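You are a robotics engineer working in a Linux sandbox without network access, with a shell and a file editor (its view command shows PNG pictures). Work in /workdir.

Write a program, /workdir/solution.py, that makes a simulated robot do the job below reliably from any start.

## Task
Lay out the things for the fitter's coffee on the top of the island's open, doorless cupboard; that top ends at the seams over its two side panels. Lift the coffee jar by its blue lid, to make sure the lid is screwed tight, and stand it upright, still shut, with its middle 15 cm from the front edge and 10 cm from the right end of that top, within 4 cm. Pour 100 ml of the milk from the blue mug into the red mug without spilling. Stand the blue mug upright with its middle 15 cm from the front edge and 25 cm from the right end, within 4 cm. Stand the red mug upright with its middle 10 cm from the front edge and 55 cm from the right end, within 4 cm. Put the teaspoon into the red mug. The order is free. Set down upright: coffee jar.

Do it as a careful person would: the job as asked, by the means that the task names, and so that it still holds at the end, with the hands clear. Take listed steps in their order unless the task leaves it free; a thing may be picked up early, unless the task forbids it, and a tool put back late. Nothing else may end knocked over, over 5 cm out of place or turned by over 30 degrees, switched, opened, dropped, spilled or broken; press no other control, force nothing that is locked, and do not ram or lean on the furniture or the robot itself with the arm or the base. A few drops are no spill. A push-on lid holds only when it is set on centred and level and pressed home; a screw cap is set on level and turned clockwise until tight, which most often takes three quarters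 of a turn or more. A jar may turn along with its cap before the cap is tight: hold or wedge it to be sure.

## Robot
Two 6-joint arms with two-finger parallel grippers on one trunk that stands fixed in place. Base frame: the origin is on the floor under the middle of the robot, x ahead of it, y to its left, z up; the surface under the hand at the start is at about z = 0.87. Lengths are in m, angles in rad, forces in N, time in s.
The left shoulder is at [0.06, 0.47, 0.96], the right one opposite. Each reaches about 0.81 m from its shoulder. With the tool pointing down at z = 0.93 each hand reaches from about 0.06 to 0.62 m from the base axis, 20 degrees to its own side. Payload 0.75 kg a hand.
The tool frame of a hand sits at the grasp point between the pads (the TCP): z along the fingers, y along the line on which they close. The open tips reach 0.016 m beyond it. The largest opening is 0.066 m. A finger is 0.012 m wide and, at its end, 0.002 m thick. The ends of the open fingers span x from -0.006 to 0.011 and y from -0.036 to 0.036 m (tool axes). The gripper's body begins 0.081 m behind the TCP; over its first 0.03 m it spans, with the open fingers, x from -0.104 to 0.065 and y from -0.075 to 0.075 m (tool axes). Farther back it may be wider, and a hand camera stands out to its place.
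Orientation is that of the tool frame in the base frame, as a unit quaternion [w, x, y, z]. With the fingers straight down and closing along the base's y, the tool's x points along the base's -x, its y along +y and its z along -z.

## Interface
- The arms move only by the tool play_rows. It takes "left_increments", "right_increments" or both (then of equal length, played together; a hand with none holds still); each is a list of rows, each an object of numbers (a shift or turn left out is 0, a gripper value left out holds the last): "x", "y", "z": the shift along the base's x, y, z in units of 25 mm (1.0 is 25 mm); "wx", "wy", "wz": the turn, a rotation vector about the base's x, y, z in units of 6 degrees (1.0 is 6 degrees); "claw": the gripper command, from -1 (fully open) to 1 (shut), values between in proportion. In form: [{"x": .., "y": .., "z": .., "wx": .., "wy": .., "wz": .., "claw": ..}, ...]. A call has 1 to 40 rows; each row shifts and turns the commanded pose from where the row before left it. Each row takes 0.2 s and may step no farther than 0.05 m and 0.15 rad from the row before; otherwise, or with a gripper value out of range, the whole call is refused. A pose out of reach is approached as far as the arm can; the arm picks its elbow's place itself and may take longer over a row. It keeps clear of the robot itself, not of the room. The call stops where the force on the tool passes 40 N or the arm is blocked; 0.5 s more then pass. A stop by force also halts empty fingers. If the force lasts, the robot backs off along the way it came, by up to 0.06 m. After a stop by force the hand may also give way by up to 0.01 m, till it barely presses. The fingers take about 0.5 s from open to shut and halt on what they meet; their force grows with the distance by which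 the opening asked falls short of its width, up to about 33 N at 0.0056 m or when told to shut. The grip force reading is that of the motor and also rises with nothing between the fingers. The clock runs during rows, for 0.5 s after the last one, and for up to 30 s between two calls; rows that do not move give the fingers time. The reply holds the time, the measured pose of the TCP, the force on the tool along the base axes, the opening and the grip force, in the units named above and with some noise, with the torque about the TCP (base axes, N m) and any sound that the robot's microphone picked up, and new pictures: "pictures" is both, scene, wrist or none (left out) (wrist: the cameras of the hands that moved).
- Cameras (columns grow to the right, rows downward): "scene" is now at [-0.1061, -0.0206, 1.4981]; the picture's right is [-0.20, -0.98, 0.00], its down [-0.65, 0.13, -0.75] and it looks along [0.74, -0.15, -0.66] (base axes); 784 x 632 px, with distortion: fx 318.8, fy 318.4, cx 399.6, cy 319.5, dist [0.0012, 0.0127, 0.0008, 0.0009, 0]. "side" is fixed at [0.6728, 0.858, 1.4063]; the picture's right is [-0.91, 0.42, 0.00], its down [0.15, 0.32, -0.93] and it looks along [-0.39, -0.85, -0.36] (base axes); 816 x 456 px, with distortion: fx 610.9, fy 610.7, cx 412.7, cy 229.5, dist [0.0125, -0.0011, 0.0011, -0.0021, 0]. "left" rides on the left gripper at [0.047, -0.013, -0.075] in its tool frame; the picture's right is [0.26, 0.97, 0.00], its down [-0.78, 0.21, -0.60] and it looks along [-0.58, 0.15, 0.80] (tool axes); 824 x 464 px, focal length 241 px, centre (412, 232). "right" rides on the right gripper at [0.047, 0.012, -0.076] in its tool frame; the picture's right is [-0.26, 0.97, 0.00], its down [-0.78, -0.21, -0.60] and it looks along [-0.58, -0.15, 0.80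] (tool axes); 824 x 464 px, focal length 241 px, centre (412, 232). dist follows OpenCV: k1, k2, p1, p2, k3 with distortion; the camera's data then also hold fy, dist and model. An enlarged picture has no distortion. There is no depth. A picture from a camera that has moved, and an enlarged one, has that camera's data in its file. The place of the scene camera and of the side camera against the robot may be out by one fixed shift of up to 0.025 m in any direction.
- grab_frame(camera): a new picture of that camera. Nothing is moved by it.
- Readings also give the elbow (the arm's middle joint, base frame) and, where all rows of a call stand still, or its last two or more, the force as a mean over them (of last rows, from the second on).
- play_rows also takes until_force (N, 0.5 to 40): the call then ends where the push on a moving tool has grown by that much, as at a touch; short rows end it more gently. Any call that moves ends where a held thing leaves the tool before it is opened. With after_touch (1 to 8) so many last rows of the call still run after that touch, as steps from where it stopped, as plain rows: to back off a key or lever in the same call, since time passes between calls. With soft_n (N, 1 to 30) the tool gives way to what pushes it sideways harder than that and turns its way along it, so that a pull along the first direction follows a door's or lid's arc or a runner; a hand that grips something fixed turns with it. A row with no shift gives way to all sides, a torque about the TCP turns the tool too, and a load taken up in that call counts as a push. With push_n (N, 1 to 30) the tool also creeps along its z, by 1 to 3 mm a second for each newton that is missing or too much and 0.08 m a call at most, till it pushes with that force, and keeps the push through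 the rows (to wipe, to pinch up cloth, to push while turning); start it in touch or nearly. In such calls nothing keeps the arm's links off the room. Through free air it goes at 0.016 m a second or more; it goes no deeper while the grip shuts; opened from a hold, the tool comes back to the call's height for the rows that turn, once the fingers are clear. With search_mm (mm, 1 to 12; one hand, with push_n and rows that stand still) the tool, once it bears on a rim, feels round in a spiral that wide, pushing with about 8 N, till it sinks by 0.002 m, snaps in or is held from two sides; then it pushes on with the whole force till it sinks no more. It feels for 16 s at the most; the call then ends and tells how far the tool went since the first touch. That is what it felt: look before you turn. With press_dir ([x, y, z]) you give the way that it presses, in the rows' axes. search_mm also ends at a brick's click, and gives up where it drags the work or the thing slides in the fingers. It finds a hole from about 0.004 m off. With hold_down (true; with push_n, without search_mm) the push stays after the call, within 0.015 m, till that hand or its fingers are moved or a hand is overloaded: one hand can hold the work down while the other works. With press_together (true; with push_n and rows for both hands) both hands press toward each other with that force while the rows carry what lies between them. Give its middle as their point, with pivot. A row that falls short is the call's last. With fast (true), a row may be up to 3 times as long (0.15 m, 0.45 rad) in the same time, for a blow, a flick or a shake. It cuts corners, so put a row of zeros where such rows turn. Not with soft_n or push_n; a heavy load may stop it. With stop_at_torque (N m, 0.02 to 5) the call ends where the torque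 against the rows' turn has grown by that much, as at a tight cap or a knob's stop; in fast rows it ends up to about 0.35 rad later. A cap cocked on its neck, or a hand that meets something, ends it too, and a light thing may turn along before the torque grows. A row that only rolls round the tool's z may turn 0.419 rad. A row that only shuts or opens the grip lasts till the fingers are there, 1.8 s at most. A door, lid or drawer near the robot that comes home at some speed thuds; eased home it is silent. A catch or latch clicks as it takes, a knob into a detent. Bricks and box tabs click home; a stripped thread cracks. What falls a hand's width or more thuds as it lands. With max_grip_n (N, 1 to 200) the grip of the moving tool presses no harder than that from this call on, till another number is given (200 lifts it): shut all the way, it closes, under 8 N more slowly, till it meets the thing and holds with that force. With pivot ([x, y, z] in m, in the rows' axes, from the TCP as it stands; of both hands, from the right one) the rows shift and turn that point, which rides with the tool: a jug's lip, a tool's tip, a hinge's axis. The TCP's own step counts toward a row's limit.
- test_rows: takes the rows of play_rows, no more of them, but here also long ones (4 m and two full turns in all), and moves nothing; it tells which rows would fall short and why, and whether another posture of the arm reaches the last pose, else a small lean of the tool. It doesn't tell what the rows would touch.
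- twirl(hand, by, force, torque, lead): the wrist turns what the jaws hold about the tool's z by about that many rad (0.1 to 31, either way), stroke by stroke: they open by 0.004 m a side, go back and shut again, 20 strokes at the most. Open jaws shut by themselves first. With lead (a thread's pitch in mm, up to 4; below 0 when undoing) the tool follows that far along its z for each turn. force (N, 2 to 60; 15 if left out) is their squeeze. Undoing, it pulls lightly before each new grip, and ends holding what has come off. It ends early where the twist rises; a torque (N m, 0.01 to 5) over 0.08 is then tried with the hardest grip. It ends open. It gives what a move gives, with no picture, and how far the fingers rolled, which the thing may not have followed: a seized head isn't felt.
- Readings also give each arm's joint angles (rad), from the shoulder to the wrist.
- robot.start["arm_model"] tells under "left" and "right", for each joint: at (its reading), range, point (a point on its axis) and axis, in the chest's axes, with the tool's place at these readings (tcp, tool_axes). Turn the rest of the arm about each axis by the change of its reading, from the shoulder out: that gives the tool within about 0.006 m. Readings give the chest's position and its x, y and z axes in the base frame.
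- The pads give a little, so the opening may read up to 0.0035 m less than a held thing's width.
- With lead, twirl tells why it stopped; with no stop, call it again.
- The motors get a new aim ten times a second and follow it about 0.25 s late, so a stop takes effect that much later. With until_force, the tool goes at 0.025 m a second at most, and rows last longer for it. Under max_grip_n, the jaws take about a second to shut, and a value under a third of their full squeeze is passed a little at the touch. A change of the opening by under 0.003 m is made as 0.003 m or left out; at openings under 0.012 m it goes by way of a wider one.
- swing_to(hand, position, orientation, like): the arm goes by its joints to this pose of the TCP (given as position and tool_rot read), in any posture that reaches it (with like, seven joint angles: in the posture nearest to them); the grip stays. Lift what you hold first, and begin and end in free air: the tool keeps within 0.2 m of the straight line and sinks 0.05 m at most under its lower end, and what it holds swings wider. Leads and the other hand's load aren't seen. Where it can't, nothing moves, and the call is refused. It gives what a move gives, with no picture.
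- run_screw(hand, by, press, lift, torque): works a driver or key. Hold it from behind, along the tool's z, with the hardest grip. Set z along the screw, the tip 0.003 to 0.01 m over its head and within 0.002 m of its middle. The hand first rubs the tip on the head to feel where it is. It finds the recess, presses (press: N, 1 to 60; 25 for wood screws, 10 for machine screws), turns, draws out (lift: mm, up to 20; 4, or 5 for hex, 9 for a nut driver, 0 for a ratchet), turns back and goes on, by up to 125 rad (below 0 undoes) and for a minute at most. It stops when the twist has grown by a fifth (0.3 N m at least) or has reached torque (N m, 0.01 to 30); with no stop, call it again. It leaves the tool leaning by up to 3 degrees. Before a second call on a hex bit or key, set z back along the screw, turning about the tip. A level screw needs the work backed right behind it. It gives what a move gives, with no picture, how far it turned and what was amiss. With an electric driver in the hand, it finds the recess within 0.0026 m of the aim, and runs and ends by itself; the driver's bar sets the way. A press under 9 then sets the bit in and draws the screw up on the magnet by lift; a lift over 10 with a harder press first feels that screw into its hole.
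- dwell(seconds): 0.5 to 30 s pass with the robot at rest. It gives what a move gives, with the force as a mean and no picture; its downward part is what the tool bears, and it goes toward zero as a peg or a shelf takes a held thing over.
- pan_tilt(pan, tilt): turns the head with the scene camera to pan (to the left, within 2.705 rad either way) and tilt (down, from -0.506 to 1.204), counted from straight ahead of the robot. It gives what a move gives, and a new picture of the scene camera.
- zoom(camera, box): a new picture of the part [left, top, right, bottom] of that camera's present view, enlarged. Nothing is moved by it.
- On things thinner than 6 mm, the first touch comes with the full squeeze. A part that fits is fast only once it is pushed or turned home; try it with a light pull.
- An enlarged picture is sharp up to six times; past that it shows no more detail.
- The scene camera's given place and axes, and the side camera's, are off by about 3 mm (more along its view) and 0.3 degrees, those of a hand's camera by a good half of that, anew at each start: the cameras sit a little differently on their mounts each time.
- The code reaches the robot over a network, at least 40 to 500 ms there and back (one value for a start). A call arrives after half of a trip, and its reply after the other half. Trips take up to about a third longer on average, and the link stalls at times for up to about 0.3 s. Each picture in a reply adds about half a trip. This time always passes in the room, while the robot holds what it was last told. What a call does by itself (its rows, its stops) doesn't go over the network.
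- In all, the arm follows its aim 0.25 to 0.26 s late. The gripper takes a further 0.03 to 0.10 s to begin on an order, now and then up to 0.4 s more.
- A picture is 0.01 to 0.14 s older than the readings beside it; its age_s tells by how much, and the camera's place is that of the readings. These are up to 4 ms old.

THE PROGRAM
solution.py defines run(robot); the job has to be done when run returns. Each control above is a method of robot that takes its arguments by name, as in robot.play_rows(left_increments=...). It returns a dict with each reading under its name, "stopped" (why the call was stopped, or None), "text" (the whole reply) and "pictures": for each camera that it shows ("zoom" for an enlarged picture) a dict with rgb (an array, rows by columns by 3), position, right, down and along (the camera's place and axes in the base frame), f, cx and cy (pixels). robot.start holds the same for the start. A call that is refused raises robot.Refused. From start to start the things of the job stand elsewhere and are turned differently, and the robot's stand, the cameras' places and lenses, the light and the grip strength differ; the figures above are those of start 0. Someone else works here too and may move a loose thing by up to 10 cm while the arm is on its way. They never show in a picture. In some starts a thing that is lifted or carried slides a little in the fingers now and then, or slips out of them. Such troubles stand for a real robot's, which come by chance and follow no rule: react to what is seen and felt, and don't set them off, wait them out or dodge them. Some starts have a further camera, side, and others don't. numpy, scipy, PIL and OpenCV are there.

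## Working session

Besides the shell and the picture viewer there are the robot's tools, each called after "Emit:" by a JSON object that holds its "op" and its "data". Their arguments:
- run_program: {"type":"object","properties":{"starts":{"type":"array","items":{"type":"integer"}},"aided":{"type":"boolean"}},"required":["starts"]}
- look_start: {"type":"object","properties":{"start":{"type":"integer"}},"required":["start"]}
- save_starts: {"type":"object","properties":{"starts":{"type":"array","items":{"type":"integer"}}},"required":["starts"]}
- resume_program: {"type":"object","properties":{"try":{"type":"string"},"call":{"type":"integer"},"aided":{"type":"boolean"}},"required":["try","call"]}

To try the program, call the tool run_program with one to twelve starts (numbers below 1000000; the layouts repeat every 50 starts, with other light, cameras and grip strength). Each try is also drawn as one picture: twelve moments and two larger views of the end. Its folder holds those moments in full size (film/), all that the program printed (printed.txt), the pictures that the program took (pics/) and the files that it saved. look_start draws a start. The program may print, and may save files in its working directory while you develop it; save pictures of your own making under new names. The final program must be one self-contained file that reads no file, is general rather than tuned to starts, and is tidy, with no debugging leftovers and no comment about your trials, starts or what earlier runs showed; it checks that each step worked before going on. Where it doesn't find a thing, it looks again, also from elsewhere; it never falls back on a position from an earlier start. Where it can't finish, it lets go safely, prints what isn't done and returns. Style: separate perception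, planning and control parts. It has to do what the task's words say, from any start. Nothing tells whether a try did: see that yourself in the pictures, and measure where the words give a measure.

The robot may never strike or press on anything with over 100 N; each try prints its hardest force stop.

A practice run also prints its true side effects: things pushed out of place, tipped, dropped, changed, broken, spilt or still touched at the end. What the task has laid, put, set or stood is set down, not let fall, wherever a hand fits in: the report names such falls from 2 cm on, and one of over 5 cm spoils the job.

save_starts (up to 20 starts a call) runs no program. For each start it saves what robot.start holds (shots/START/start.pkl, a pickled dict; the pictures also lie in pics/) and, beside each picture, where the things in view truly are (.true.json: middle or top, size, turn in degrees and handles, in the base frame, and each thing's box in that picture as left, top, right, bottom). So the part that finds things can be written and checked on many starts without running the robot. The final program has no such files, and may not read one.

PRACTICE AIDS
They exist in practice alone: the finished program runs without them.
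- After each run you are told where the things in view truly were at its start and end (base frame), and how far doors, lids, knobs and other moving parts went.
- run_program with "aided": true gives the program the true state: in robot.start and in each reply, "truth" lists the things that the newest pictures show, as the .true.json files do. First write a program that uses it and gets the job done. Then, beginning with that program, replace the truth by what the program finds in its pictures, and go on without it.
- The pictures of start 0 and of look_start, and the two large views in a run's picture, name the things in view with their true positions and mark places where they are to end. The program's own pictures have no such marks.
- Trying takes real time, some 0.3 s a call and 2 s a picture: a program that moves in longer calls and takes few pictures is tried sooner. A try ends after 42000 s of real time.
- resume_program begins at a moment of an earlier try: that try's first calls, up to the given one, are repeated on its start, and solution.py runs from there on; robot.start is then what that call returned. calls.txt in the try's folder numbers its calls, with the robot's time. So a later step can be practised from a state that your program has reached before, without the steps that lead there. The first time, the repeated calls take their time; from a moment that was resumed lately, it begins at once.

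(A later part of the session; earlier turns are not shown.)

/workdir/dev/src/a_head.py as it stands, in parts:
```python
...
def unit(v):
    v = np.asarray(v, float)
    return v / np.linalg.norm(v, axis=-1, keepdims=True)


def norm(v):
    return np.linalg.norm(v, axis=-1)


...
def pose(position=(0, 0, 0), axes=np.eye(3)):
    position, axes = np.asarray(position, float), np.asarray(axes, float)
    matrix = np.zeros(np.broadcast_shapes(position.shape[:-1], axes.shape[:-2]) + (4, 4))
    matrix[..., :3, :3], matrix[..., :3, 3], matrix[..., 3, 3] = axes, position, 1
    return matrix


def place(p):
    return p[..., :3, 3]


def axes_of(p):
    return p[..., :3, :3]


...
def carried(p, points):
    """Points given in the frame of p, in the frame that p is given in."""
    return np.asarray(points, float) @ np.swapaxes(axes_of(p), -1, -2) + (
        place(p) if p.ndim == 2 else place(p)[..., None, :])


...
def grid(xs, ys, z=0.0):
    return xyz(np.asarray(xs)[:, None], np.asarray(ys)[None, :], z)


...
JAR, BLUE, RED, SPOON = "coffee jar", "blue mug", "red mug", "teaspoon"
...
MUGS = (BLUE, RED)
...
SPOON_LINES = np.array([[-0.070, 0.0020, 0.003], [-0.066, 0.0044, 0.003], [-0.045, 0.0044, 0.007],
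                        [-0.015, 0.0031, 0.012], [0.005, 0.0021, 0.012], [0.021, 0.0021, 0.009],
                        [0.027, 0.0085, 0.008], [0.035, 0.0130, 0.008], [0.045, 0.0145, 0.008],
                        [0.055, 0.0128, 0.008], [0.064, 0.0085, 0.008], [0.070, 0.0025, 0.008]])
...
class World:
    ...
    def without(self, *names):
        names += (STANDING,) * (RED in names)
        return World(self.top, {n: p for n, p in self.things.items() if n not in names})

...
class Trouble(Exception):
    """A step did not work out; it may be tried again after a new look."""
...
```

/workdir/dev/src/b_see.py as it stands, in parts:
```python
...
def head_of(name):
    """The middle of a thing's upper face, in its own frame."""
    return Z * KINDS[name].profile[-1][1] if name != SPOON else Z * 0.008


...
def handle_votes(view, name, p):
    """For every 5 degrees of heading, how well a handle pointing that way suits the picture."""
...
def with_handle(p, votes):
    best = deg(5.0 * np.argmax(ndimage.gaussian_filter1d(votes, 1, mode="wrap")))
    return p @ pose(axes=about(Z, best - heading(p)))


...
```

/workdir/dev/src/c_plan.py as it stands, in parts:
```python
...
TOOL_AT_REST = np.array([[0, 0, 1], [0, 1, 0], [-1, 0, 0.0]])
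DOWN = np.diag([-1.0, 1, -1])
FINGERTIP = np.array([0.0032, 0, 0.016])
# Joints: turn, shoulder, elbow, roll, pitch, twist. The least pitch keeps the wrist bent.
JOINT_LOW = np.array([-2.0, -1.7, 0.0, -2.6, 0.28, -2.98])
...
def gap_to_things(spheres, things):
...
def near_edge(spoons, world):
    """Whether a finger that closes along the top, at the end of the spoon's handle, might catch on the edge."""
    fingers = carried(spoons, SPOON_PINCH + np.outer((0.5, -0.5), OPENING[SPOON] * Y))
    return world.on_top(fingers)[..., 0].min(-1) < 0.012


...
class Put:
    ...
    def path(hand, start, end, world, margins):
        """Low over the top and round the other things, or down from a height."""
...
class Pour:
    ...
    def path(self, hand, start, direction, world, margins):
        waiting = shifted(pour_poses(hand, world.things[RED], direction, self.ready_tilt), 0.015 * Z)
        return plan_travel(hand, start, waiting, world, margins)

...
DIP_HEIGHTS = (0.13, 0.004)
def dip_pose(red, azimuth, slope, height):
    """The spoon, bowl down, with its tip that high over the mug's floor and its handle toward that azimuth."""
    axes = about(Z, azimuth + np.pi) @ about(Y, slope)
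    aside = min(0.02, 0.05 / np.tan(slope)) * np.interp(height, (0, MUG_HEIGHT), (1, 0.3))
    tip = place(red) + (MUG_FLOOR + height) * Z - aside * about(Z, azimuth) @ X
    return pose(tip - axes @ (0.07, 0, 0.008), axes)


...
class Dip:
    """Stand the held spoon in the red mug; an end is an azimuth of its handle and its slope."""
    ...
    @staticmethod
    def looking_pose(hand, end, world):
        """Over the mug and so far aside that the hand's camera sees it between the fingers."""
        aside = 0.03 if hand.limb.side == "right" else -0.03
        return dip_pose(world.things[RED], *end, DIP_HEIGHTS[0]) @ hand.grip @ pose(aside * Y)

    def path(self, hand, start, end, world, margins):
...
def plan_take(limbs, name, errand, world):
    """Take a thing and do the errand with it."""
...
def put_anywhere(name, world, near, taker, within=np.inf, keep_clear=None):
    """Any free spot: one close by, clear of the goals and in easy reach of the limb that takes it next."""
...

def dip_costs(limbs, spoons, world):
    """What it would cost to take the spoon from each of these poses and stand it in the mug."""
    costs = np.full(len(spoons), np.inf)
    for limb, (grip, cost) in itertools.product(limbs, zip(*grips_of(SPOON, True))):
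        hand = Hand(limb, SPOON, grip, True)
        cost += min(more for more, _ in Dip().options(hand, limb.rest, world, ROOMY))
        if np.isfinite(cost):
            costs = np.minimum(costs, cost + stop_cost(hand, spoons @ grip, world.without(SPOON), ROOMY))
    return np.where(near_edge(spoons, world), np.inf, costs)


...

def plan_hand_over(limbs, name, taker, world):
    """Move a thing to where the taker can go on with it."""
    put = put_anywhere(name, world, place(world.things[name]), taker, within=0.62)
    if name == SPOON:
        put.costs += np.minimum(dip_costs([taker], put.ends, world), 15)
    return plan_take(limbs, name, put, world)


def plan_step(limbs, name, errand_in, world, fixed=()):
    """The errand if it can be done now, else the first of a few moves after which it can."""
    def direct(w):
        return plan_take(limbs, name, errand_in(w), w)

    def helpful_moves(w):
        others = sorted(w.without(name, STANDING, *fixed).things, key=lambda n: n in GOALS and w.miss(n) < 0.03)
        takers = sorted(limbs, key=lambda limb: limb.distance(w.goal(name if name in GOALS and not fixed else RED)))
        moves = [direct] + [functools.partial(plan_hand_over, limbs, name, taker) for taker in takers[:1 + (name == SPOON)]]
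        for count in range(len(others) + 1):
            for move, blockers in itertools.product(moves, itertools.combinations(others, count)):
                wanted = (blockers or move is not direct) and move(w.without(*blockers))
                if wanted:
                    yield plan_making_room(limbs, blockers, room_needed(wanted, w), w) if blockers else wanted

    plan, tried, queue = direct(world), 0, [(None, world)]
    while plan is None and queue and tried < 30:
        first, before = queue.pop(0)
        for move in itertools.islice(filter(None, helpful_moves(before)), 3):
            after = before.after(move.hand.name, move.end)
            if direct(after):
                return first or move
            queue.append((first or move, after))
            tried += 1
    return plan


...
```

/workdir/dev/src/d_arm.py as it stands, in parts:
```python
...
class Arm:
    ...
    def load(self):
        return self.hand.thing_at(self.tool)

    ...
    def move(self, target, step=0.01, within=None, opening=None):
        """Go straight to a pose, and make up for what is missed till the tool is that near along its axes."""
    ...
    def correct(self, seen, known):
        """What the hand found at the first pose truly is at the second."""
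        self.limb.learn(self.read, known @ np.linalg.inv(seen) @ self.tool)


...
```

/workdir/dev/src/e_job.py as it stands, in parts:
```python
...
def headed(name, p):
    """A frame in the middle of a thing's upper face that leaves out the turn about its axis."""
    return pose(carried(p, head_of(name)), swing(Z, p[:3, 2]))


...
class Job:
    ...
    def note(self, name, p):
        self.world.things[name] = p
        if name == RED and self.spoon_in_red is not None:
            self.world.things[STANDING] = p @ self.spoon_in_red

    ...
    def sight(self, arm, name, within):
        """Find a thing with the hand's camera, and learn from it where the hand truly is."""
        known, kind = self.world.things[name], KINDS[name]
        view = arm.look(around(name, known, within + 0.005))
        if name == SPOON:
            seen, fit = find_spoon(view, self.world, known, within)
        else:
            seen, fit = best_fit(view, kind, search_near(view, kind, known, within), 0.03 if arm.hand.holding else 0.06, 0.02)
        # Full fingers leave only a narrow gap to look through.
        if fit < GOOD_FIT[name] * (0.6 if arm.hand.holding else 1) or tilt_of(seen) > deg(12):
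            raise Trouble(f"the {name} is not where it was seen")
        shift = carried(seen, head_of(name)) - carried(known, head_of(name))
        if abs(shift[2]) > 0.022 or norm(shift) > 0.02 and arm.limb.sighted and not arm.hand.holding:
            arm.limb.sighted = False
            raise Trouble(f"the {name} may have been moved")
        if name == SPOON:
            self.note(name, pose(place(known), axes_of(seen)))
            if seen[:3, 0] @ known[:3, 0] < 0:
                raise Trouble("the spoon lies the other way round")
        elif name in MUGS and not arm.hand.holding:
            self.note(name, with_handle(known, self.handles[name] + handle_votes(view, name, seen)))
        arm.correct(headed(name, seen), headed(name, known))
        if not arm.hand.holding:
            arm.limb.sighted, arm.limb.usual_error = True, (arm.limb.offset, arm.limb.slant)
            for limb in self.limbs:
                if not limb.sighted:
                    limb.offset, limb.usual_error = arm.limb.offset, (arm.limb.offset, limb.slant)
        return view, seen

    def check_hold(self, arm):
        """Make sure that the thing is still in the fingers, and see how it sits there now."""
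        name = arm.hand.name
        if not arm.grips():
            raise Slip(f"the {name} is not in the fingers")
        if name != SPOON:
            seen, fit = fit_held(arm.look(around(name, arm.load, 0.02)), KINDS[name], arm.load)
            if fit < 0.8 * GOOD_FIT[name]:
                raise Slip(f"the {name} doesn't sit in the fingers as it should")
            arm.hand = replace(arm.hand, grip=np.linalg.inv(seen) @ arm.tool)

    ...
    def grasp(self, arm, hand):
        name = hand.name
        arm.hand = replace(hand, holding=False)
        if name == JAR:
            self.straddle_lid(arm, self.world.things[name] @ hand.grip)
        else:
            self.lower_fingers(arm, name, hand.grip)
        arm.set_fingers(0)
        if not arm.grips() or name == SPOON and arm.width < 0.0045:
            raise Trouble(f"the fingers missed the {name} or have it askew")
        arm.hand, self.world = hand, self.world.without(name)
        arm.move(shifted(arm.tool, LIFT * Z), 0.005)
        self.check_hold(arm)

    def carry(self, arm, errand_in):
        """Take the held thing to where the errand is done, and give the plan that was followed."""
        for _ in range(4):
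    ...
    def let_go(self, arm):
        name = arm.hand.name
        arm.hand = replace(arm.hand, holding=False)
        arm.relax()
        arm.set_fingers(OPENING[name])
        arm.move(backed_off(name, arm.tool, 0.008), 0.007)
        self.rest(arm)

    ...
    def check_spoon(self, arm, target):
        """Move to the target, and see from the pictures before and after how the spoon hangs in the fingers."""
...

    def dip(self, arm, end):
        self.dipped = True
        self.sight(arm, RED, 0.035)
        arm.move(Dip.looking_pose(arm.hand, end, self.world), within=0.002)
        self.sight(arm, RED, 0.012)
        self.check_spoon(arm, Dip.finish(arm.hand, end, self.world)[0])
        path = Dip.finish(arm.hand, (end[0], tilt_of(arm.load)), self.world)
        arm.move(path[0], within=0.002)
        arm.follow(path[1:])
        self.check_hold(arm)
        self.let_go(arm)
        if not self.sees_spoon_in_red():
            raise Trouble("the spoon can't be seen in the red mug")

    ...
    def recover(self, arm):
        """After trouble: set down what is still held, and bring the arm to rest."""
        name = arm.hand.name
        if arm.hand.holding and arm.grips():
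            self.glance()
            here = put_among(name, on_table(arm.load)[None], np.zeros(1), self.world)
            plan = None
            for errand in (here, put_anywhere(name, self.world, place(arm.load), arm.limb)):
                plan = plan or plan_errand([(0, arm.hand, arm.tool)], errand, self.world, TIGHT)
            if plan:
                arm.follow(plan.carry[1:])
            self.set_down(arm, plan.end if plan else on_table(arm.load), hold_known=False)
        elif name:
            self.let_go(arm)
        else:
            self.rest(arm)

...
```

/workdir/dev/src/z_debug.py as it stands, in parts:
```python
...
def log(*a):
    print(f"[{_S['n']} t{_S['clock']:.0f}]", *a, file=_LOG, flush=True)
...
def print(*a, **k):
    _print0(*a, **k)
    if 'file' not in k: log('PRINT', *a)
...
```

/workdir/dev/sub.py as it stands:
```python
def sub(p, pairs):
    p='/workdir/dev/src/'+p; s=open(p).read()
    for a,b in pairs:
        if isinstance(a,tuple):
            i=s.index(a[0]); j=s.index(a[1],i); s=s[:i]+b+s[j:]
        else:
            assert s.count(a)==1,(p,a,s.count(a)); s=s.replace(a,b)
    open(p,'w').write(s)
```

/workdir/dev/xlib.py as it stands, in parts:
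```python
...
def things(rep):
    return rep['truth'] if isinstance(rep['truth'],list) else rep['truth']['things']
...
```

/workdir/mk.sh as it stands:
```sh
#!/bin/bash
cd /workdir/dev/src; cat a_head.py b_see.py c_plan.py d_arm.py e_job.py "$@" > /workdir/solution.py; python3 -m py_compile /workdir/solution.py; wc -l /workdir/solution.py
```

View /tmp/a.png

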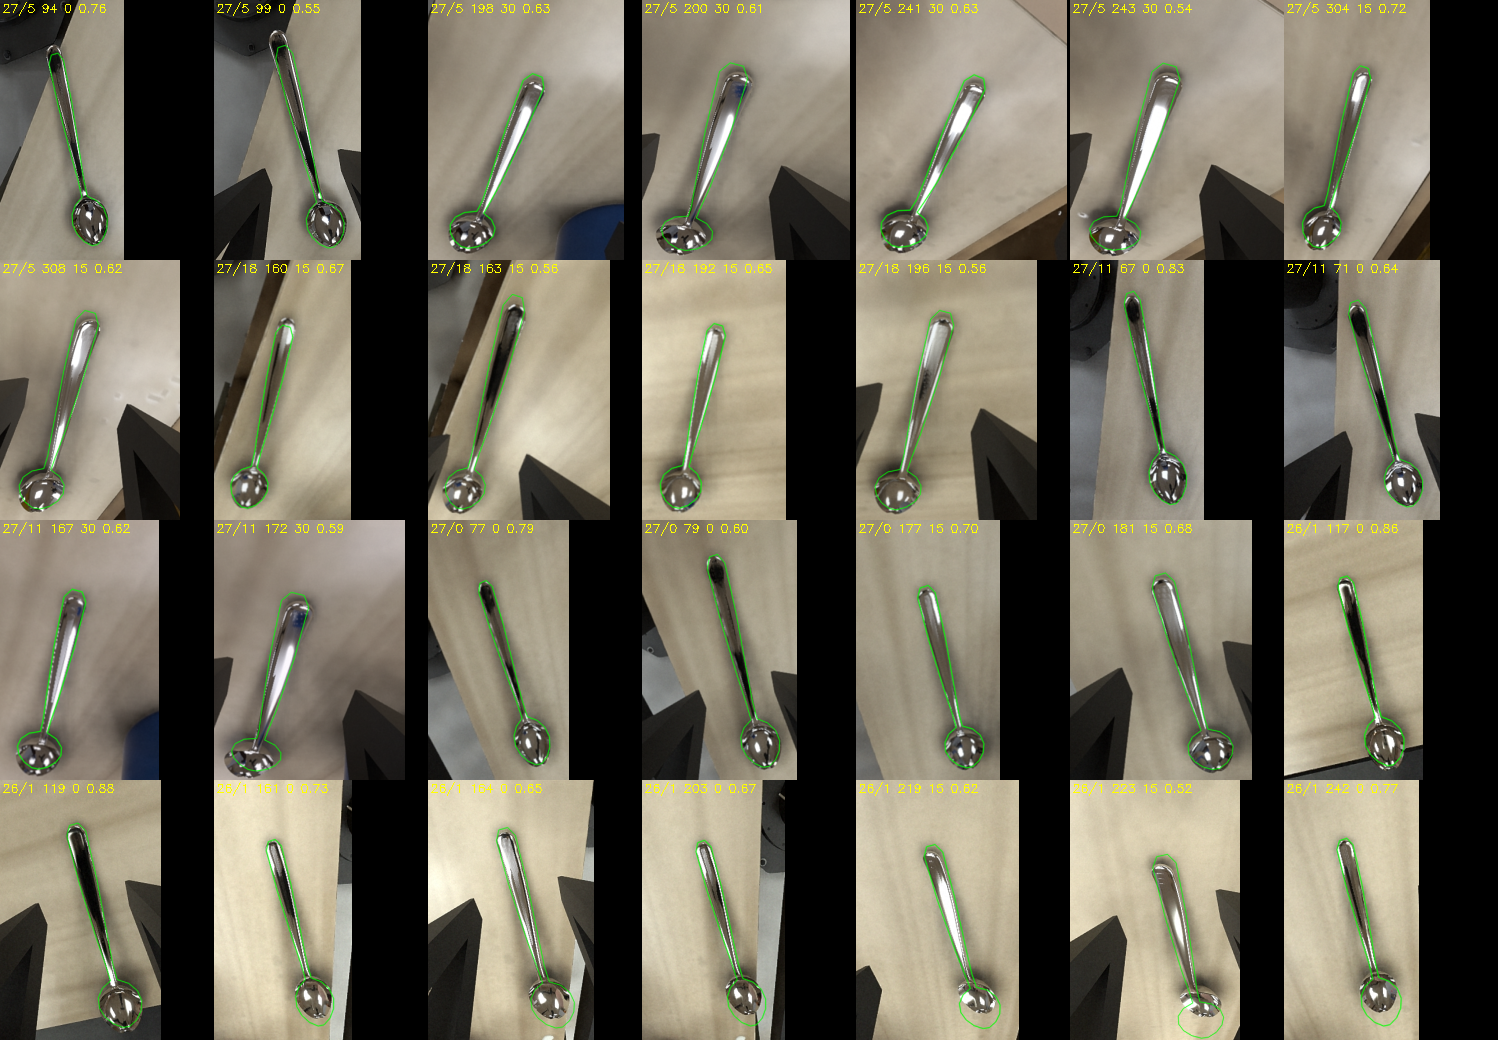

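```bash
cd /workdir && python3 - <<'EOF'
import glob,re
for r in sorted(glob.glob('runs/02[2-7]_start*')):
    try: L=open(r+'/log.txt').read().split('\n')
    except: continue
    last={}; side=None; kind=None; k=0
    for l in L:
        if 'PLAN' in l: side=l.split()[3]; kind='Dip' in l; lean=l.split('lean')[1].split()[0]; k=0
        m=re.search(r'sight (\w+) ([\d.]+) off (\[.*?\]) slant (\[.*?\])',l)
        if 'survey' in l: side=None; kind=None
        if m and side:
            if m[1]!='teaspoon' and not kind: last[side]=m[3]
            if m[1]=='teaspoon': sp=m[3]
            if kind and m[1]=='red':
                k+=1
                if k<=2: print(r[5:],side,lean,'usual',last.get(side),'spoon',sp,'dip',m[3],m[2]) if k==1 else print('       2nd',m[3],m[2],m[4])
        if 'HELD' in l and k<=2: print('      ',l.split(']',1)[1][:60]); k=3
EOF
```

```text
022_start0 right 0 usual [-12.3   8.8   0.7] spoon [-12.2   8.7   0.7] dip [-14.2   5.8  -4.8] 0.45
       2nd [-14.4   5.4  -1.5] 0.52 [ 0.4 -0.9 -0. ]
022_start10 right 0 usual [-24.2   3.5  -0.5] spoon [-15.6   7.2  -0. ] dip [ -5.1  -3.4 -14.5] 0.39
       2nd [ -3.8  -4.  -14.9] 0.58 [-0.4  5.1  0.1]
022_start14 left 30 usual [11.2 -2.8  3.4] spoon [ 8.9 11.2  2.4] dip [ 7.9 -6.4  2. ] 0.36
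       2nd [ 7.5 -5.8  1.2] 0.56 [-1.3 -0.4  1.2]
022_start17 right 0 usual [  5.6 -13.7  -0.3] spoon [  8.9 -14.8  -0.3] dip [ 1.2 -9.5 -0.7] 0.77
       2nd [-0.8 -9.3 -0.3] 0.73 [-0.6 -1.3  0. ]
022_start9 right 15 usual [-22.1  -4.7   1.2] spoon [-12.8   1.5   1.2] dip [-10.6  -3.6  -2.3] 0.61
       2nd [-12.7  -3.4  -3. ] 0.62 [-0.9  0.1  0. ]
025_start11 left 15 usual [  4.7 -16.6   0.2] spoon [ -1.  -10.2   0.4] dip [  0.2 -25.3   4.1] 0.49
       2nd [ -0.3 -24.2   3.8] 0.55 [-1.1 -2.  -0.1]
025_start13 right 30 usual [13.7 -0.4  0.7] spoon [15.1 -4.7  3.2] dip [17.2 -6.8 -0.5] 0.43
       2nd [17.9 -7.2 -0.7] 0.47 [ 0.7  1.1 -0. ]
025_start14 left 0 usual [11.2 -2.4  3. ] spoon [14.  -2.6  2. ] dip [ 0.8 -1.4 -3.7] 0.68
       2nd [-6.8  2.5 -7.1] 0.60 [-4.3 -5.1  0.9]
025_start17 left 15 usual [ 3.3 -7.5  0.3] spoon [ 3.2 -8.1  1.4] dip [  0.9 -11.9  -0.4] 0.45
       2nd [  1.3 -12.3  -0.9] 0.50 [ 1.4  3.2 -0.2]
025_start2 right 0 usual [-15.8   0.5  -0.1] spoon [-10.   -5.5  -0.1] dip [ 1.3 -9.7 -1.3] 0.55
       2nd [-0.3 -7.8 -2.7] 0.55 [-2.6 -0.7  0. ]
025_start9 right 15 usual [-22.4  -4.5   1.1] spoon [-13.   -1.1   1.1] dip [-9.6 -4.6 -1.6] 0.54
       2nd [-11.2  -3.3  -1.4] 0.49 [-0.9  0.1 -0. ]
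026_start1 right 0 usual [-14.8  14.2   4.4] spoon [-23.5  19.3   4.4] dip [-39.2  -3.6   3. ] 0.54
       2nd [-40.1 -12.4  -3.5] 0.54 [ 8.2 -0.4  0. ]
         HELD fit 0.49 swing [-0.5 25.5  2. ] tilt 100 true 81
026_start1 right 0 usual [-14.8  14.2   4.4] spoon [-25.1  14.2   4.4] dip [-37.9 -12.1  -0.2] 0.45
       2nd [-42.4 -17.8  -8. ] 0.48 [10.2 -0.7  0. ]
         HELD fit 0.54 swing [-0.6 33.   1.9] tilt 108 true 87
026_start1 right 0 usual [-14.8  14.2   4.4] spoon [-21.7   4.3   4.4] dip [-41.1 -13.4  -8.3] 0.60
       2nd [-47.3 -17.9 -14.3] 0.49 [11.2 -2.9 -0.1]
         HELD fit 0.47 swing [-0.  3.  0.] tilt 78 true 91
026_start14 left 15 usual [11.1 -2.6  3.4] spoon [11.4  2.3  1.9] dip [ 7.3 -4.3  1.4] 0.57
       2nd [ 8.5 -4.5  0.7] 0.57 [-1.7  0.4  0.9]
         HELD fit 0.71 swing [-0.1  6.   2. ] tilt 81 true 79
026_start3 left 15 usual [-13.2  -5.4   0.3] spoon [-17.6   2.7   0.2] dip [-11.7 -12.1  10.7] 0.52
       2nd [-14.  -11.    9.4] 0.54 [ 1.4 -3.5 -0.7]
         HELD fit 0.83 swing [0. 0. 0.] tilt 74 true 75
026_start4 left 0 usual [-14.8  13.7  -0.3] spoon [-14.   13.9  -0.3] dip [-14.2  12.1   1. ] 0.59
       2nd [-15.7  14.2  -1.5] 0.68 [-0.2 -0.2  0.1]
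         HELD fit 0.68 swing [-0.  0.  2.] tilt 75 true 75
026_start9 right 15 usual [-20.6  -4.6   0.7] spoon [-15.5 -10.2   0.7] dip [-11.2  -3.3  -1.4] 0.38
       2nd [-10.6  -3.4  -2.2] 0.46 [-1.2  0.4  0. ]
         HELD fit 0.60 swing [ 0. 30. -0.] tilt 104 true 73
026_start9 right 15 usual [-20.6  -4.6   0.7] spoon [-14.5  -2.4   0.7] dip [-10.8  -2.1  -2.1] 0.45
       2nd [-10.8  -2.   -1.5] 0.49 [-1.5  0.2  0. ]
         HELD fit 0.63 swing [-0.3 18.   2. ] tilt 92 true 73
026_start9 right 15 usual [-20.6  -4.6   0.7] spoon [-15.   -2.9   0.7] dip [-10.3  -2.4  -2.5] 0.42
       2nd [-11.5  -4.1  -2.8] 0.39 [-1.2  0.2  0. ]
         HELD fit 0.50 swing [-0.4 22.5  2. ] tilt 97 true 80
026_start9 right 15 usual [-20.6  -4.6   0.7] spoon [-14.7  -2.7   0.7] dip [-9.9 -1.8  0.6] 0.44
       2nd [-10.8  -2.9  -2.2] 0.49 [-1.3  0.   0. ]
         HELD fit 0.66 swing [-0.3 18.   2. ] tilt 92 true 73
026_start9 right 15 usual [-20.6  -4.6   0.7] spoon [-15.   -2.7   0.7] dip [-10.6  -2.4  -0.3] 0.48
       2nd [-12.9  -1.9  -1.8] 0.49 [-1.6 -0.6  0. ]
         HELD fit 0.62 swing [-0.4 19.5  2. ] tilt 94 true 73
026_start9 right 15 usual [-20.6  -4.6   0.7] spoon [-15.4  -2.4   0.7] dip [-13.   -0.9  -0.9] 0.43
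       2nd [-12.9  -1.9  -1.6] 0.49 [-1.8 -0.6  0. ]
         HELD fit 0.60 swing [-0.3 18.   2. ] tilt 92 true 75
026_start9 right 15 usual [-20.6  -4.6   0.7] spoon [-15.9  -2.4   0.7] dip [-12.   -2.   -0.9] 0.46
       2nd [-12.6  -2.9  -1.6] 0.48 [-1.3 -0.4  0. ]
         HELD fit 0.57 swing [-0.3 18.   2. ] tilt 93 true 74
026_start9 right 15 usual [-20.6  -4.6   0.7] spoon [-15.5  -2.4   0.7] dip [-12.   -2.5  -1.6] 0.45
       2nd [-13.9  -1.5  -1.5] 0.47 [-1.8 -0.9  0. ]
         HELD fit 0.58 swing [-0.  31.5 -0. ] tilt 106 true 77
027_start0 right 15 usual [-13.    9.6   0.7] spoon [-10.5  13.3   0.7] dip [-5.7  3.  -1.4] 0.49
       2nd [-5.6  1.8 -1.4] 0.41 [3. 1. 0.]
         HELD fit 0.56 swing [ 0.  -1.5  2. ] tilt 80 true 84
027_start11 left 30 usual [  4.9 -17.   -0.3] spoon [ 4.6 -3.4 -0.2] dip [  5.3 -30.4   4.7] 0.30
       2nd [  3.8 -31.4   4.1] 0.37 [ 1.8 -1.7 -0. ]
         HELD fit 0.74 swing [-0. -0.  2.] tilt 75 true 74
027_start18 left 15 usual [ -0.2 -22.9  -0.9] spoon [-12.4 -22.3  -0.2] dip [-16.7 -21.3  -6.3] 0.32
       2nd [-17.8 -20.7  -5.2] 0.39 [ 0.8 -2.1 -0. ]
         HELD fit 0.53 swing [0. 0. 0.] tilt 74 true 77
027_start5 left 30 usual [  0.9 -16.9  -0.1] spoon [-6.2 -0.8  0.7] dip [  3.  -14.8  -1.3] 0.34
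       2nd [  3.7 -14.2  -2.5] 0.41 [ 1.8  0.1 -0. ]
         HELD fit 0.15 swing [-0.2 12.   2. ] tilt 86 true 115
```

```bash
cd /workdir && cat > dev/pn.py <<'EOF'
import glob,sys
sys.path.insert(0,'/workdir/dev'); import vz
def pic(run,n):
    run='/workdir/runs/'+run
    calls=[int(l.split()[0]) for l in open(run+'/calls.txt') if l.strip().endswith('zoom')]
    pics=sorted(glob.glob(run+'/pics/*zoom.png'),key=lambda f:int(f.split('/')[-1].split('_')[0]))
    k=max(i for i,c in enumerate(calls) if c<=n)
    return vz.load(pics[k][:-4])
if __name__=='__main__':
    vz.grid([pic(a.split(':')[0].replace('/','_start'),int(a.split(':')[1]))['rgb'] for a in sys.argv[2:]],int(sys.argv[1]),'/tmp/a.png',330)
EOF
grep -E "sight red|HELD" runs/027_start{11,18,0}/log.txt | cut -c1-60 | tail -32 | grep -B2 HELD; python3 dev/pn.py 3 027/5:210 027/5:211 027/5:254 027/5:259 027/5:260 027/5:263
```

```text
runs/027_start11/log.txt:[184 t345]  sight red 0.30 off [  5
runs/027_start11/log.txt:[187 t349]  sight red 0.37 off [  3
runs/027_start11/log.txt:[190 t352]  HELD fit 0.74 swing [-0
--
runs/027_start18/log.txt:[207 t330]  sight red 0.32 off [-16
runs/027_start18/log.txt:[210 t332]  sight red 0.39 off [-17
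runs/027_start18/log.txt:[213 t334]  HELD fit 0.53 swing [0.
--
runs/027_start0/log.txt:[193 t336]  sight red 0.49 off [-5.7
runs/027_start0/log.txt:[195 t338]  sight red 0.41 off [-5.6
runs/027_start0/log.txt:[198 t340]  HELD fit 0.56 swing [ 0.
```

View /tmp/a.png

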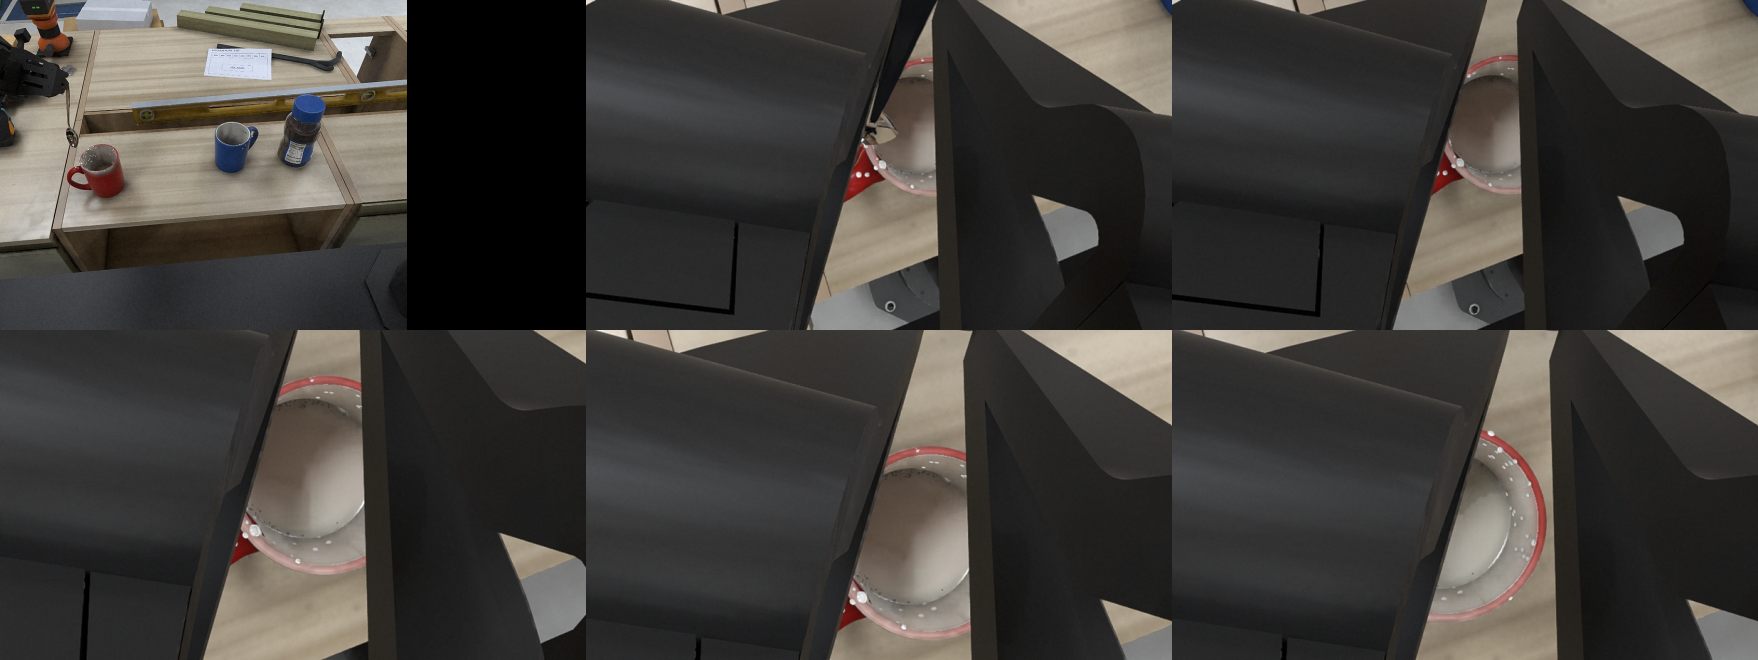

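```bash
cd /workdir && cat > /tmp/e.py <<'EOF'
exec(open('/workdir/dev/sub.py').read())
sub('c_plan.py',[
("""DOWN = np.diag([-1.0, 1, -1])
""","""DOWN = np.diag([-1.0, 1, -1])
HEAD = np.array([-0.1, 0, 1.5])
"""),
("""    return np.where(near_edge(spoons, world), np.inf, costs)
""","""    return np.where(near_edge(spoons, world), np.inf, costs + 4 * out_of_sight(spoons, world))
"""),
("""def dip_costs(limbs""","""def out_of_sight(spoons, world):
    \"\"\"Whether a thing stands between the head and a part of the spoon.\"\"\"
    parts = carried(spoons, SPOON_LINES[[0, 4, -1]] * (1, 0, 1))
    rays = np.concatenate([parts + way * unit(HEAD - parts) for way in (0.04, 0.08, 0.12, 0.16)], 1)
    return gap_to_things(np.concatenate([rays, np.zeros(rays.shape[:2] + (1,))], -1), world.without(SPOON).things) < 0.005


def dip_costs(limbs"""),
(("def plan_hand_over(","def plan_step("),'''def put_for(taker, name, world, near, within=np.inf):
    """Any free spot from which the taker can go on with the thing."""
    put = put_anywhere(name, world, near, taker, within)
    if name == SPOON and RED in world.things:
        put.costs += np.minimum(dip_costs([taker], put.ends, world), 15)
    return put


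def plan_hand_over(limbs, name, taker, world):
    return plan_take(limbs, name, put_for(taker, name, world, place(world.things[name]), within=0.62), world)


'''),
("""    def looking_pose(hand, end, world):
        \"\"\"Over the mug and so far aside that the hand's camera sees it between the fingers.\"\"\"
        aside = 0.03 if hand.limb.side == "right" else -0.03
        return dip_pose(world.things[RED], *end, DIP_HEIGHTS[0]) @ hand.grip @ pose(aside * Y)
""","""    def looking_pose(hand, end, world, aside=0.03):
        \"\"\"Over the mug and so far aside that the hand's camera sees it between the fingers.\"\"\"
        toward = Y if hand.limb.side == "right" else -Y
        return dip_pose(world.things[RED], *end, DIP_HEIGHTS[0]) @ hand.grip @ pose(aside * toward)
"""),
])
sub('e_job.py',[
(("        shift = carried(seen, head_of(name))","    def check_hold("),'''        shift = carried(seen, head_of(name)) - carried(known, head_of(name))
        telling = name != SPOON and not arm.hand.holding  # of the errors that the arm usually has
        if abs(shift[2]) > 0.022 or norm(shift) > 0.02 and arm.limb.sighted and telling:
            arm.limb.sighted = False
            raise Trouble(f"the {name} may have been moved")
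        if name == SPOON:
            self.note(name, pose(place(known), axes_of(seen)))
            if seen[:3, 0] @ known[:3, 0] < 0:
                raise Trouble("the spoon lies the other way round")
        elif name in MUGS and telling:
            self.note(name, with_handle(known, self.handles[name] + handle_votes(view, name, seen)))
        arm.correct(headed(name, seen), headed(name, known))
        if telling:
            arm.limb.sighted, arm.limb.usual_error = True, (arm.limb.offset, arm.limb.slant)
            for limb in self.limbs:
                if not limb.sighted:
                    limb.offset, limb.usual_error = arm.limb.offset, (arm.limb.offset, limb.slant)
        return view, seen

'''),
(("    def dip(self, arm, end):","        self.check_spoon(arm, Dip"),'''    def sight_past_spoon(self, arm, end):
        """Find the red mug through the gap between the fingers, if need be from farther to either side."""
        for aside in (0.03, 0.045, 0.015, 0.06):
            arm.move(Dip.looking_pose(arm.hand, end, self.world, aside))
            try:
                self.sight(arm, RED, 0.035)
                break
            except Trouble as trouble:
                print(f"While looking past the spoon: {trouble}.")
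        arm.move(Dip.looking_pose(arm.hand, end, self.world), within=0.002)
        self.sight(arm, RED, 0.012)

    def dip(self, arm, end):
        self.sight_past_spoon(arm, end)
'''),
("""        self.check_hold(arm)
        self.let_go(arm)
        if not self.sees""","""        self.check_hold(arm)
        self.dipped = True
        self.let_go(arm)
        if not self.sees"""),
("put_anywhere(name, self.world, place(arm.load), arm.limb)","put_for(arm.limb, name, self.world, place(arm.load))"),
])
EOF
python3 /tmp/e.py && ./mk.sh z_debug.py && timeout 550 python3 dev/t_plan.py 0 5 10 11 18 2>&1 | tail -12
```

```text
2247 /workdir/solution.py
0 [ 0.258 -0.451] s(5,39,-88) Rc9* Rr28* Rs15(11,35,-20) Lbpour70(6,45,20) Rb* Ls30dip270/74 | 0.6s
5 [ 0.258 -0.401] s(4,23,-49) Rc9* Lb(21,57,120) Lr* Rs(6,25,-80) Lbpour70(8,41,20) Rb* Ls30dip330/74 | 1.6s
10 [ 0.258 -0.451] s(4,17,68) Rc9* Lb(21,59,20) Lr35* Rs(11,39,20) Lbpour70(6,45,20) Rb* Rsdip90/74 | 0.9s
11 [ 0.258 -0.401] s(4,31,-65) Rc9* Lr20* Rs(6,25,-80) Lbpour70(8,41,20) Rb* Ls30dip330/74 | 0.4s
18 [ 0.308 -0.351] s(2,37,-81) Rc32* Lb(9,37,-120) Lr* Lbpour70(9,41,-100) Rb28* Ls15(11,39,-20) Ls15dip270/74 | 1.0s
```

Emit:
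{"op": "run_program", "data": {"starts": [5,1,2,6,7,8], "aided": true}}

```text
start 5: the program ran to its end; ended at 374 s after 233 calls; force stops 0; side effects: none; picture: runs/028_start5/film.png
truly, at the start (base frame, m): coffee jar middle [0.476, -0.213, 0.951], turned -24.0 degrees; island open cupboard top top [0.4, -0.075, 0.87], turned -90.0 degrees; mug middle [0.363, 0.169, 0.917], turned 112.0 degrees; mug middle [0.353, -0.011, 0.917], turned -17.0 degrees; teaspoon middle [0.303, -0.168, 0.877], turned -49.0 degrees; lid middle [0.476, -0.213, 1.023], turned -24.0 degrees; tool battery middle [0.536, 0.448, 0.908], turned -86.0 degrees; battery two release catch middle [0.542, 0.391, 0.908], turned to -0.0 degrees (shut 0.0, open 12.0); last cleat screw middle [0.57, 0.64, 0.926], slid to 0.0 (shut 0.0, open 0.018)
truly, at the end (base frame, m): coffee jar middle [0.412, -0.303, 0.951], turned -24.0 degrees; island open cupboard top top [0.4, -0.075, 0.87], turned -90.0 degrees; mug middle [0.417, -0.162, 0.917], turned -62.0 degrees; mug middle [0.36, 0.153, 0.917], turned 110.0 degrees; teaspoon middle [0.382, 0.13, 0.938], turned 154.0 degrees; lid middle [0.412, -0.303, 1.023], turned -24.0 degrees; tool battery middle [0.536, 0.448, 0.908], turned -86.0 degrees; battery two release catch middle [0.542, 0.391, 0.908], turned to -0.0 degrees (shut 0.0, open 12.0); long spirit level middle [0.599, -0.512, 0.898], turned 92.0 degrees
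truly, parts that move: battery two release catch turns from 0 (shut) to 12 (open) degrees: -0 at the start, -0 to -0 on the way, -0 at the end; last cleat screw slides from 0 (shut) to 18 (open) mm: 0 at the start, 0 to 0 on the way, 0 at the end; cordless drill trigger slides from 0 (shut) to 9 (open) mm: -0 at the start, -0 to -0 on the way, -0 at the end; cordless drill chuck turns from 0 (shut) to 360 (open) degrees: -0 at the start, -0 to -0 on the way, -0 at the end
The coffee things are laid out.

start 1: the program ran to its end; ended at 453 s after 269 calls; force stops 0; side effects: none; picture: runs/028_start1/film.png
truly, at the start (base frame, m): coffee jar middle [0.451, -0.236, 0.951], turned 97.0 degrees; island open cupboard top top [0.35, -0.075, 0.87], turned -90.0 degrees; mug middle [0.387, 0.186, 0.917], turned 111.0 degrees; mug middle [0.391, 0.026, 0.917], turned -169.0 degrees; teaspoon middle [0.273, -0.077, 0.877], turned 177.0 degrees; lid middle [0.451, -0.236, 1.023], turned 97.0 degrees; battery two release catch middle [0.492, 0.391, 0.908], turned to -0.0 degrees (shut 0.0, open 12.0)
truly, at the end (base frame, m): coffee jar middle [0.359, -0.298, 0.951], turned 107.0 degrees; island open cupboard top top [0.35, -0.075, 0.87], turned -90.0 degrees; mug middle [0.365, -0.163, 0.917], turned -74.0 degrees; mug middle [0.306, 0.158, 0.917], turned 81.0 degrees; teaspoon middle [0.322, 0.133, 0.939], turned 165.0 degrees; lid middle [0.359, -0.298, 1.023], turned 107.0 degrees; tool battery middle [0.486, 0.448, 0.908], turned -86.0 degrees; battery two release catch middle [0.492, 0.391, 0.908], turned to -0.0 degrees (shut 0.0, open 12.0); long spirit level middle [0.549, -0.511, 0.898], turned 92.0 degrees; cordless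 drill middle [0.602, 0.469, 0.903], turned -86.0 degrees; cordless drill trigger middle [0.614, 0.441, 0.902], slid to -0.0 (shut 0.0, open 0.009)
truly, parts that move: battery two release catch turns from 0 (shut) to 12 (open) degrees: -0 at the start, -0 to -0 on the way, -0 at the end; cordless drill trigger slides from 0 (shut) to 9 (open) mm: -0 at the start, -0 to -0 on the way, -0 at the end; last cleat screw slides from 0 (shut) to 18 (open) mm: 0 at the start, 0 to 0 on the way, 0 at the end; middle cleat screw slides from 0 (shut) to 18 (open) mm: 0 at the start, 0 to 0 on the way, 0 at the end; cordless drill chuck turns from 0 (shut) to 360 (open) degrees: -0 at the start, -0 to -0 on the way, -0 at the end
While putting the spoon into the red mug: the fingers missed the teaspoon or have it askew.
The coffee things are laid out.

start 2: the program ran to its end; ended at 379 s after 225 calls; force stops 0; side effects: none; picture: runs/028_start2/film.png
truly, at the start (base frame, m): coffee jar middle [0.484, -0.261, 0.951], turned -163.0 degrees; island open cupboard top top [0.4, -0.075, 0.87], turned -90.0 degrees; mug middle [0.402, 0.14, 0.917], turned 180.0 degrees; mug middle [0.392, -0.024, 0.917], turned -84.0 degrees; teaspoon middle [0.339, -0.12, 0.877], turned 175.0 degrees; lid middle [0.484, -0.261, 1.023], turned -163.0 degrees
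truly, at the end (base frame, m): coffee jar middle [0.41, -0.301, 0.951], turned -160.0 degrees; island open cupboard top top [0.4, -0.075, 0.87], turned -90.0 degrees; mug middle [0.41, -0.161, 0.917], turned -94.0 degrees; mug middle [0.353, 0.154, 0.917], turned 153.0 degrees; teaspoon middle [0.39, 0.145, 0.94], turned 170.0 degrees; lid middle [0.41, -0.301, 1.023], turned -160.0 degrees; tool battery middle [0.536, 0.448, 0.908], turned -86.0 degrees; battery two release catch middle [0.542, 0.391, 0.908], turned to -0.0 degrees (shut 0.0, open 12.0); last cleat screw middle [0.57, 0.64, 0.926], slid to 0.0 (shut 0.0, open 0.018); long spirit level middle [0.599, -0.511, 0.898], turned 92.0 degrees
truly, parts that move: battery two release catch turns from 0 (shut) to 12 (open) degrees: -0 at the start, -0 to -0 on the way, -0 at the end; last cleat screw slides from 0 (shut) to 18 (open) mm: 0 at the start, 0 to 0 on the way, 0 at the end; cordless drill chuck turns from 0 (shut) to 360 (open) degrees: -0 at the start, -0 to -0 on the way, -0 at the end; cordless drill trigger slides from 0 (shut) to 9 (open) mm: -0 at the start, -0 to -0 on the way, -0 at the end
The coffee things are laid out.

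start 6: the program ran to its end; ended at 412 s after 244 calls; force stops 0; side effects: none; picture: runs/028_start6/film.png
truly, at the start (base frame, m): coffee jar middle [0.396, -0.246, 0.951], turned -166.0 degrees; island open cupboard top top [0.35, -0.125, 0.87], turned -90.0 degrees; mug middle [0.36, 0.079, 0.917], turned -1.0 degrees; mug middle [0.352, -0.03, 0.917], turned 180.0 degrees; teaspoon middle [0.291, -0.138, 0.877], turned 151.0 degrees; lid middle [0.396, -0.246, 1.023], turned -166.0 degrees; tool battery middle [0.486, 0.398, 0.908], turned -86.0 degrees; last cleat screw middle [0.52, 0.59, 0.926], slid to 0.0 (shut 0.0, open 0.018); battery two release catch middle [0.492, 0.341, 0.908], turned to -0.0 degrees (shut 0.0, open 12.0); middle cleat screw middle [0.52, 0.71, 0.926], slid to 0.0 (shut 0.0, open 0.018); cordless drill middle [0.602, 0.419, 0.903], turned -86.0 degrees; cordless drill trigger middle [0.614, 0.391, 0.902], slid to -0.0 (shut 0.0, open 0.009); cleat panel middle [0.56, 0.71, 0.889], turned -90.0 degrees
truly, at the end (base frame, m): coffee jar middle [0.362, -0.353, 0.951], turned -179.0 degrees; island open cupboard top top [0.35, -0.125, 0.87], turned -90.0 degrees; mug middle [0.368, -0.208, 0.917], turned -47.0 degrees; mug middle [0.306, 0.098, 0.917], turned -179.0 degrees; teaspoon middle [0.306, 0.084, 0.941], turned 78.0 degrees; lid middle [0.362, -0.353, 1.023], turned -179.0 degrees; tool battery middle [0.486, 0.398, 0.908], turned -86.0 degrees; last cleat screw middle [0.52, 0.59, 0.926], slid to 0.0 (shut 0.0, open 0.018); battery two release catch middle [0.492, 0.341, 0.908], turned to -0.0 degrees (shut 0.0, open 12.0); long spirit level middle [0.549, -0.561, 0.898], turned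 92.0 degrees; middle cleat screw middle [0.52, 0.71, 0.926], slid to 0.0 (shut 0.0, open 0.018); cordless drill middle [0.602, 0.419, 0.903], turned -86.0 degrees; cleat panel middle [0.56, 0.71, 0.889], turned -90.0 degrees; cordless drill trigger middle [0.614, 0.391, 0.902], slid to -0.0 (shut 0.0, open 0.009)
truly, parts that move: last cleat screw slides from 0 (shut) to 18 (open) mm: 0 at the start, 0 to 0 on the way, 0 at the end; battery two release catch turns from 0 (shut) to 12 (open) degrees: -0 at the start, -0 to -0 on the way, -0 at the end; middle cleat screw slides from 0 (shut) to 18 (open) mm: 0 at the start, 0 to 0 on the way, 0 at the end; cordless drill trigger slides from 0 (shut) to 9 (open) mm: -0 at the start, -0 to -0 on the way, -0 at the end; cordless drill chuck turns from 0 (shut) to 360 (open) degrees: -0 at the start, -0 to -0 on the way, -0 at the end
The coffee things are laid out.

start 7: the program ran to its end; ended at 363 s after 208 calls; force stops 0; side effects: none; picture: runs/028_start7/film.png
truly, at the start (base frame, m): coffee jar middle [0.537, -0.135, 0.951], turned 133.0 degrees; island open cupboard top top [0.45, -0.075, 0.87], turned -90.0 degrees; mug middle [0.507, 0.162, 0.917], turned 106.0 degrees; mug middle [0.51, 0.012, 0.917], turned 129.0 degrees; teaspoon middle [0.377, -0.134, 0.877], turned 92.0 degrees; lid middle [0.537, -0.135, 1.023], turned 132.0 degrees
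truly, at the end (base frame, m): coffee jar middle [0.46, -0.302, 0.951], turned 117.0 degrees; island open cupboard top top [0.45, -0.075, 0.87], turned -90.0 degrees; mug middle [0.45, -0.156, 0.917], turned -140.0 degrees; mug middle [0.41, 0.156, 0.917], turned 102.0 degrees; teaspoon middle [0.431, 0.137, 0.939], turned 170.0 degrees; lid middle [0.46, -0.302, 1.023], turned 117.0 degrees; tool battery middle [0.586, 0.448, 0.908], turned -86.0 degrees; battery two release catch middle [0.592, 0.391, 0.908], turned to -0.0 degrees (shut 0.0, open 12.0); last cleat screw middle [0.62, 0.64, 0.926], slid to 0.0 (shut 0.0, open 0.018)
truly, parts that move: battery two release catch turns from 0 (shut) to 12 (open) degrees: -0 at the start, -0 to -0 on the way, -0 at the end; last cleat screw slides from 0 (shut) to 18 (open) mm: 0 at the start, 0 to 0 on the way, 0 at the end; cordless drill trigger slides from 0 (shut) to 9 (open) mm: -0 at the start, -0 to -0 on the way, -0 at the end; cordless drill chuck turns from 0 (shut) to 360 (open) degrees: -0 at the start, -0 to -0 on the way, -0 at the end
While lifting the jar and standing it in its place: the coffee jar has to be taken in another way.
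The coffee things are laid out.

start 8: the program ran to its end; ended at 467 s after 260 calls; force stops 0; side effects: none; picture: runs/028_start8/film.png
truly, at the start (base frame, m): coffee jar middle [0.485, -0.068, 0.951], turned -24.0 degrees; island open cupboard top top [0.4, -0.025, 0.87], turned -90.0 degrees; mug middle [0.428, 0.191, 0.917], turned 76.0 degrees; mug middle [0.472, 0.049, 0.917], turned 7.0 degrees; teaspoon middle [0.322, -0.048, 0.877], turned 124.0 degrees; lid middle [0.485, -0.068, 1.023], turned -24.0 degrees; long spirit level middle [0.599, -0.461, 0.898], turned 92.0 degrees
truly, at the end (base frame, m): coffee jar middle [0.411, -0.25, 0.951], turned -39.0 degrees; island open cupboard top top [0.4, -0.025, 0.87], turned -90.0 degrees; mug middle [0.412, -0.111, 0.917], turned -67.0 degrees; mug middle [0.354, 0.207, 0.917], turned 109.0 degrees; teaspoon middle [0.355, 0.169, 0.94], turned 84.0 degrees; lid middle [0.411, -0.25, 1.023], turned -39.0 degrees; tool battery middle [0.536, 0.498, 0.908], turned -86.0 degrees; battery two release catch middle [0.542, 0.441, 0.908], turned to -0.0 degrees (shut 0.0, open 12.0); last cleat screw middle [0.57, 0.69, 0.926], slid to 0.0 (shut 0.0, open 0.018); long spirit level middle [0.599, -0.461, 0.898], turned 92.0 degrees
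truly, parts that move: battery two release catch turns from 0 (shut) to 12 (open) degrees: -0 at the start, -0 to -0 on the way, -0 at the end; last cleat screw slides from 0 (shut) to 18 (open) mm: 0 at the start, 0 to 0 on the way, 0 at the end; cordless drill chuck turns from 0 (shut) to 360 (open) degrees: -0 at the start, -0 to -0 on the way, -0 at the end; cordless drill trigger slides from 0 (shut) to 9 (open) mm: -0 at the start, -0 to -0 on the way, -0 at the end; cordless drill direction switch slides from 0 (shut) to 14 (open) mm: 0 at the start, 0 to 0 on the way, 0 at the end
While looking past the spoon: the red mug is not where it was seen.
While looking past the spoon: the red mug is not where it was seen.
While looking past the spoon: the red mug is not where it was seen.
While looking past the spoon: the red mug is not where it was seen.
While putting the spoon into the red mug: the red mug is not where it was seen.
The coffee things are laid out.
```

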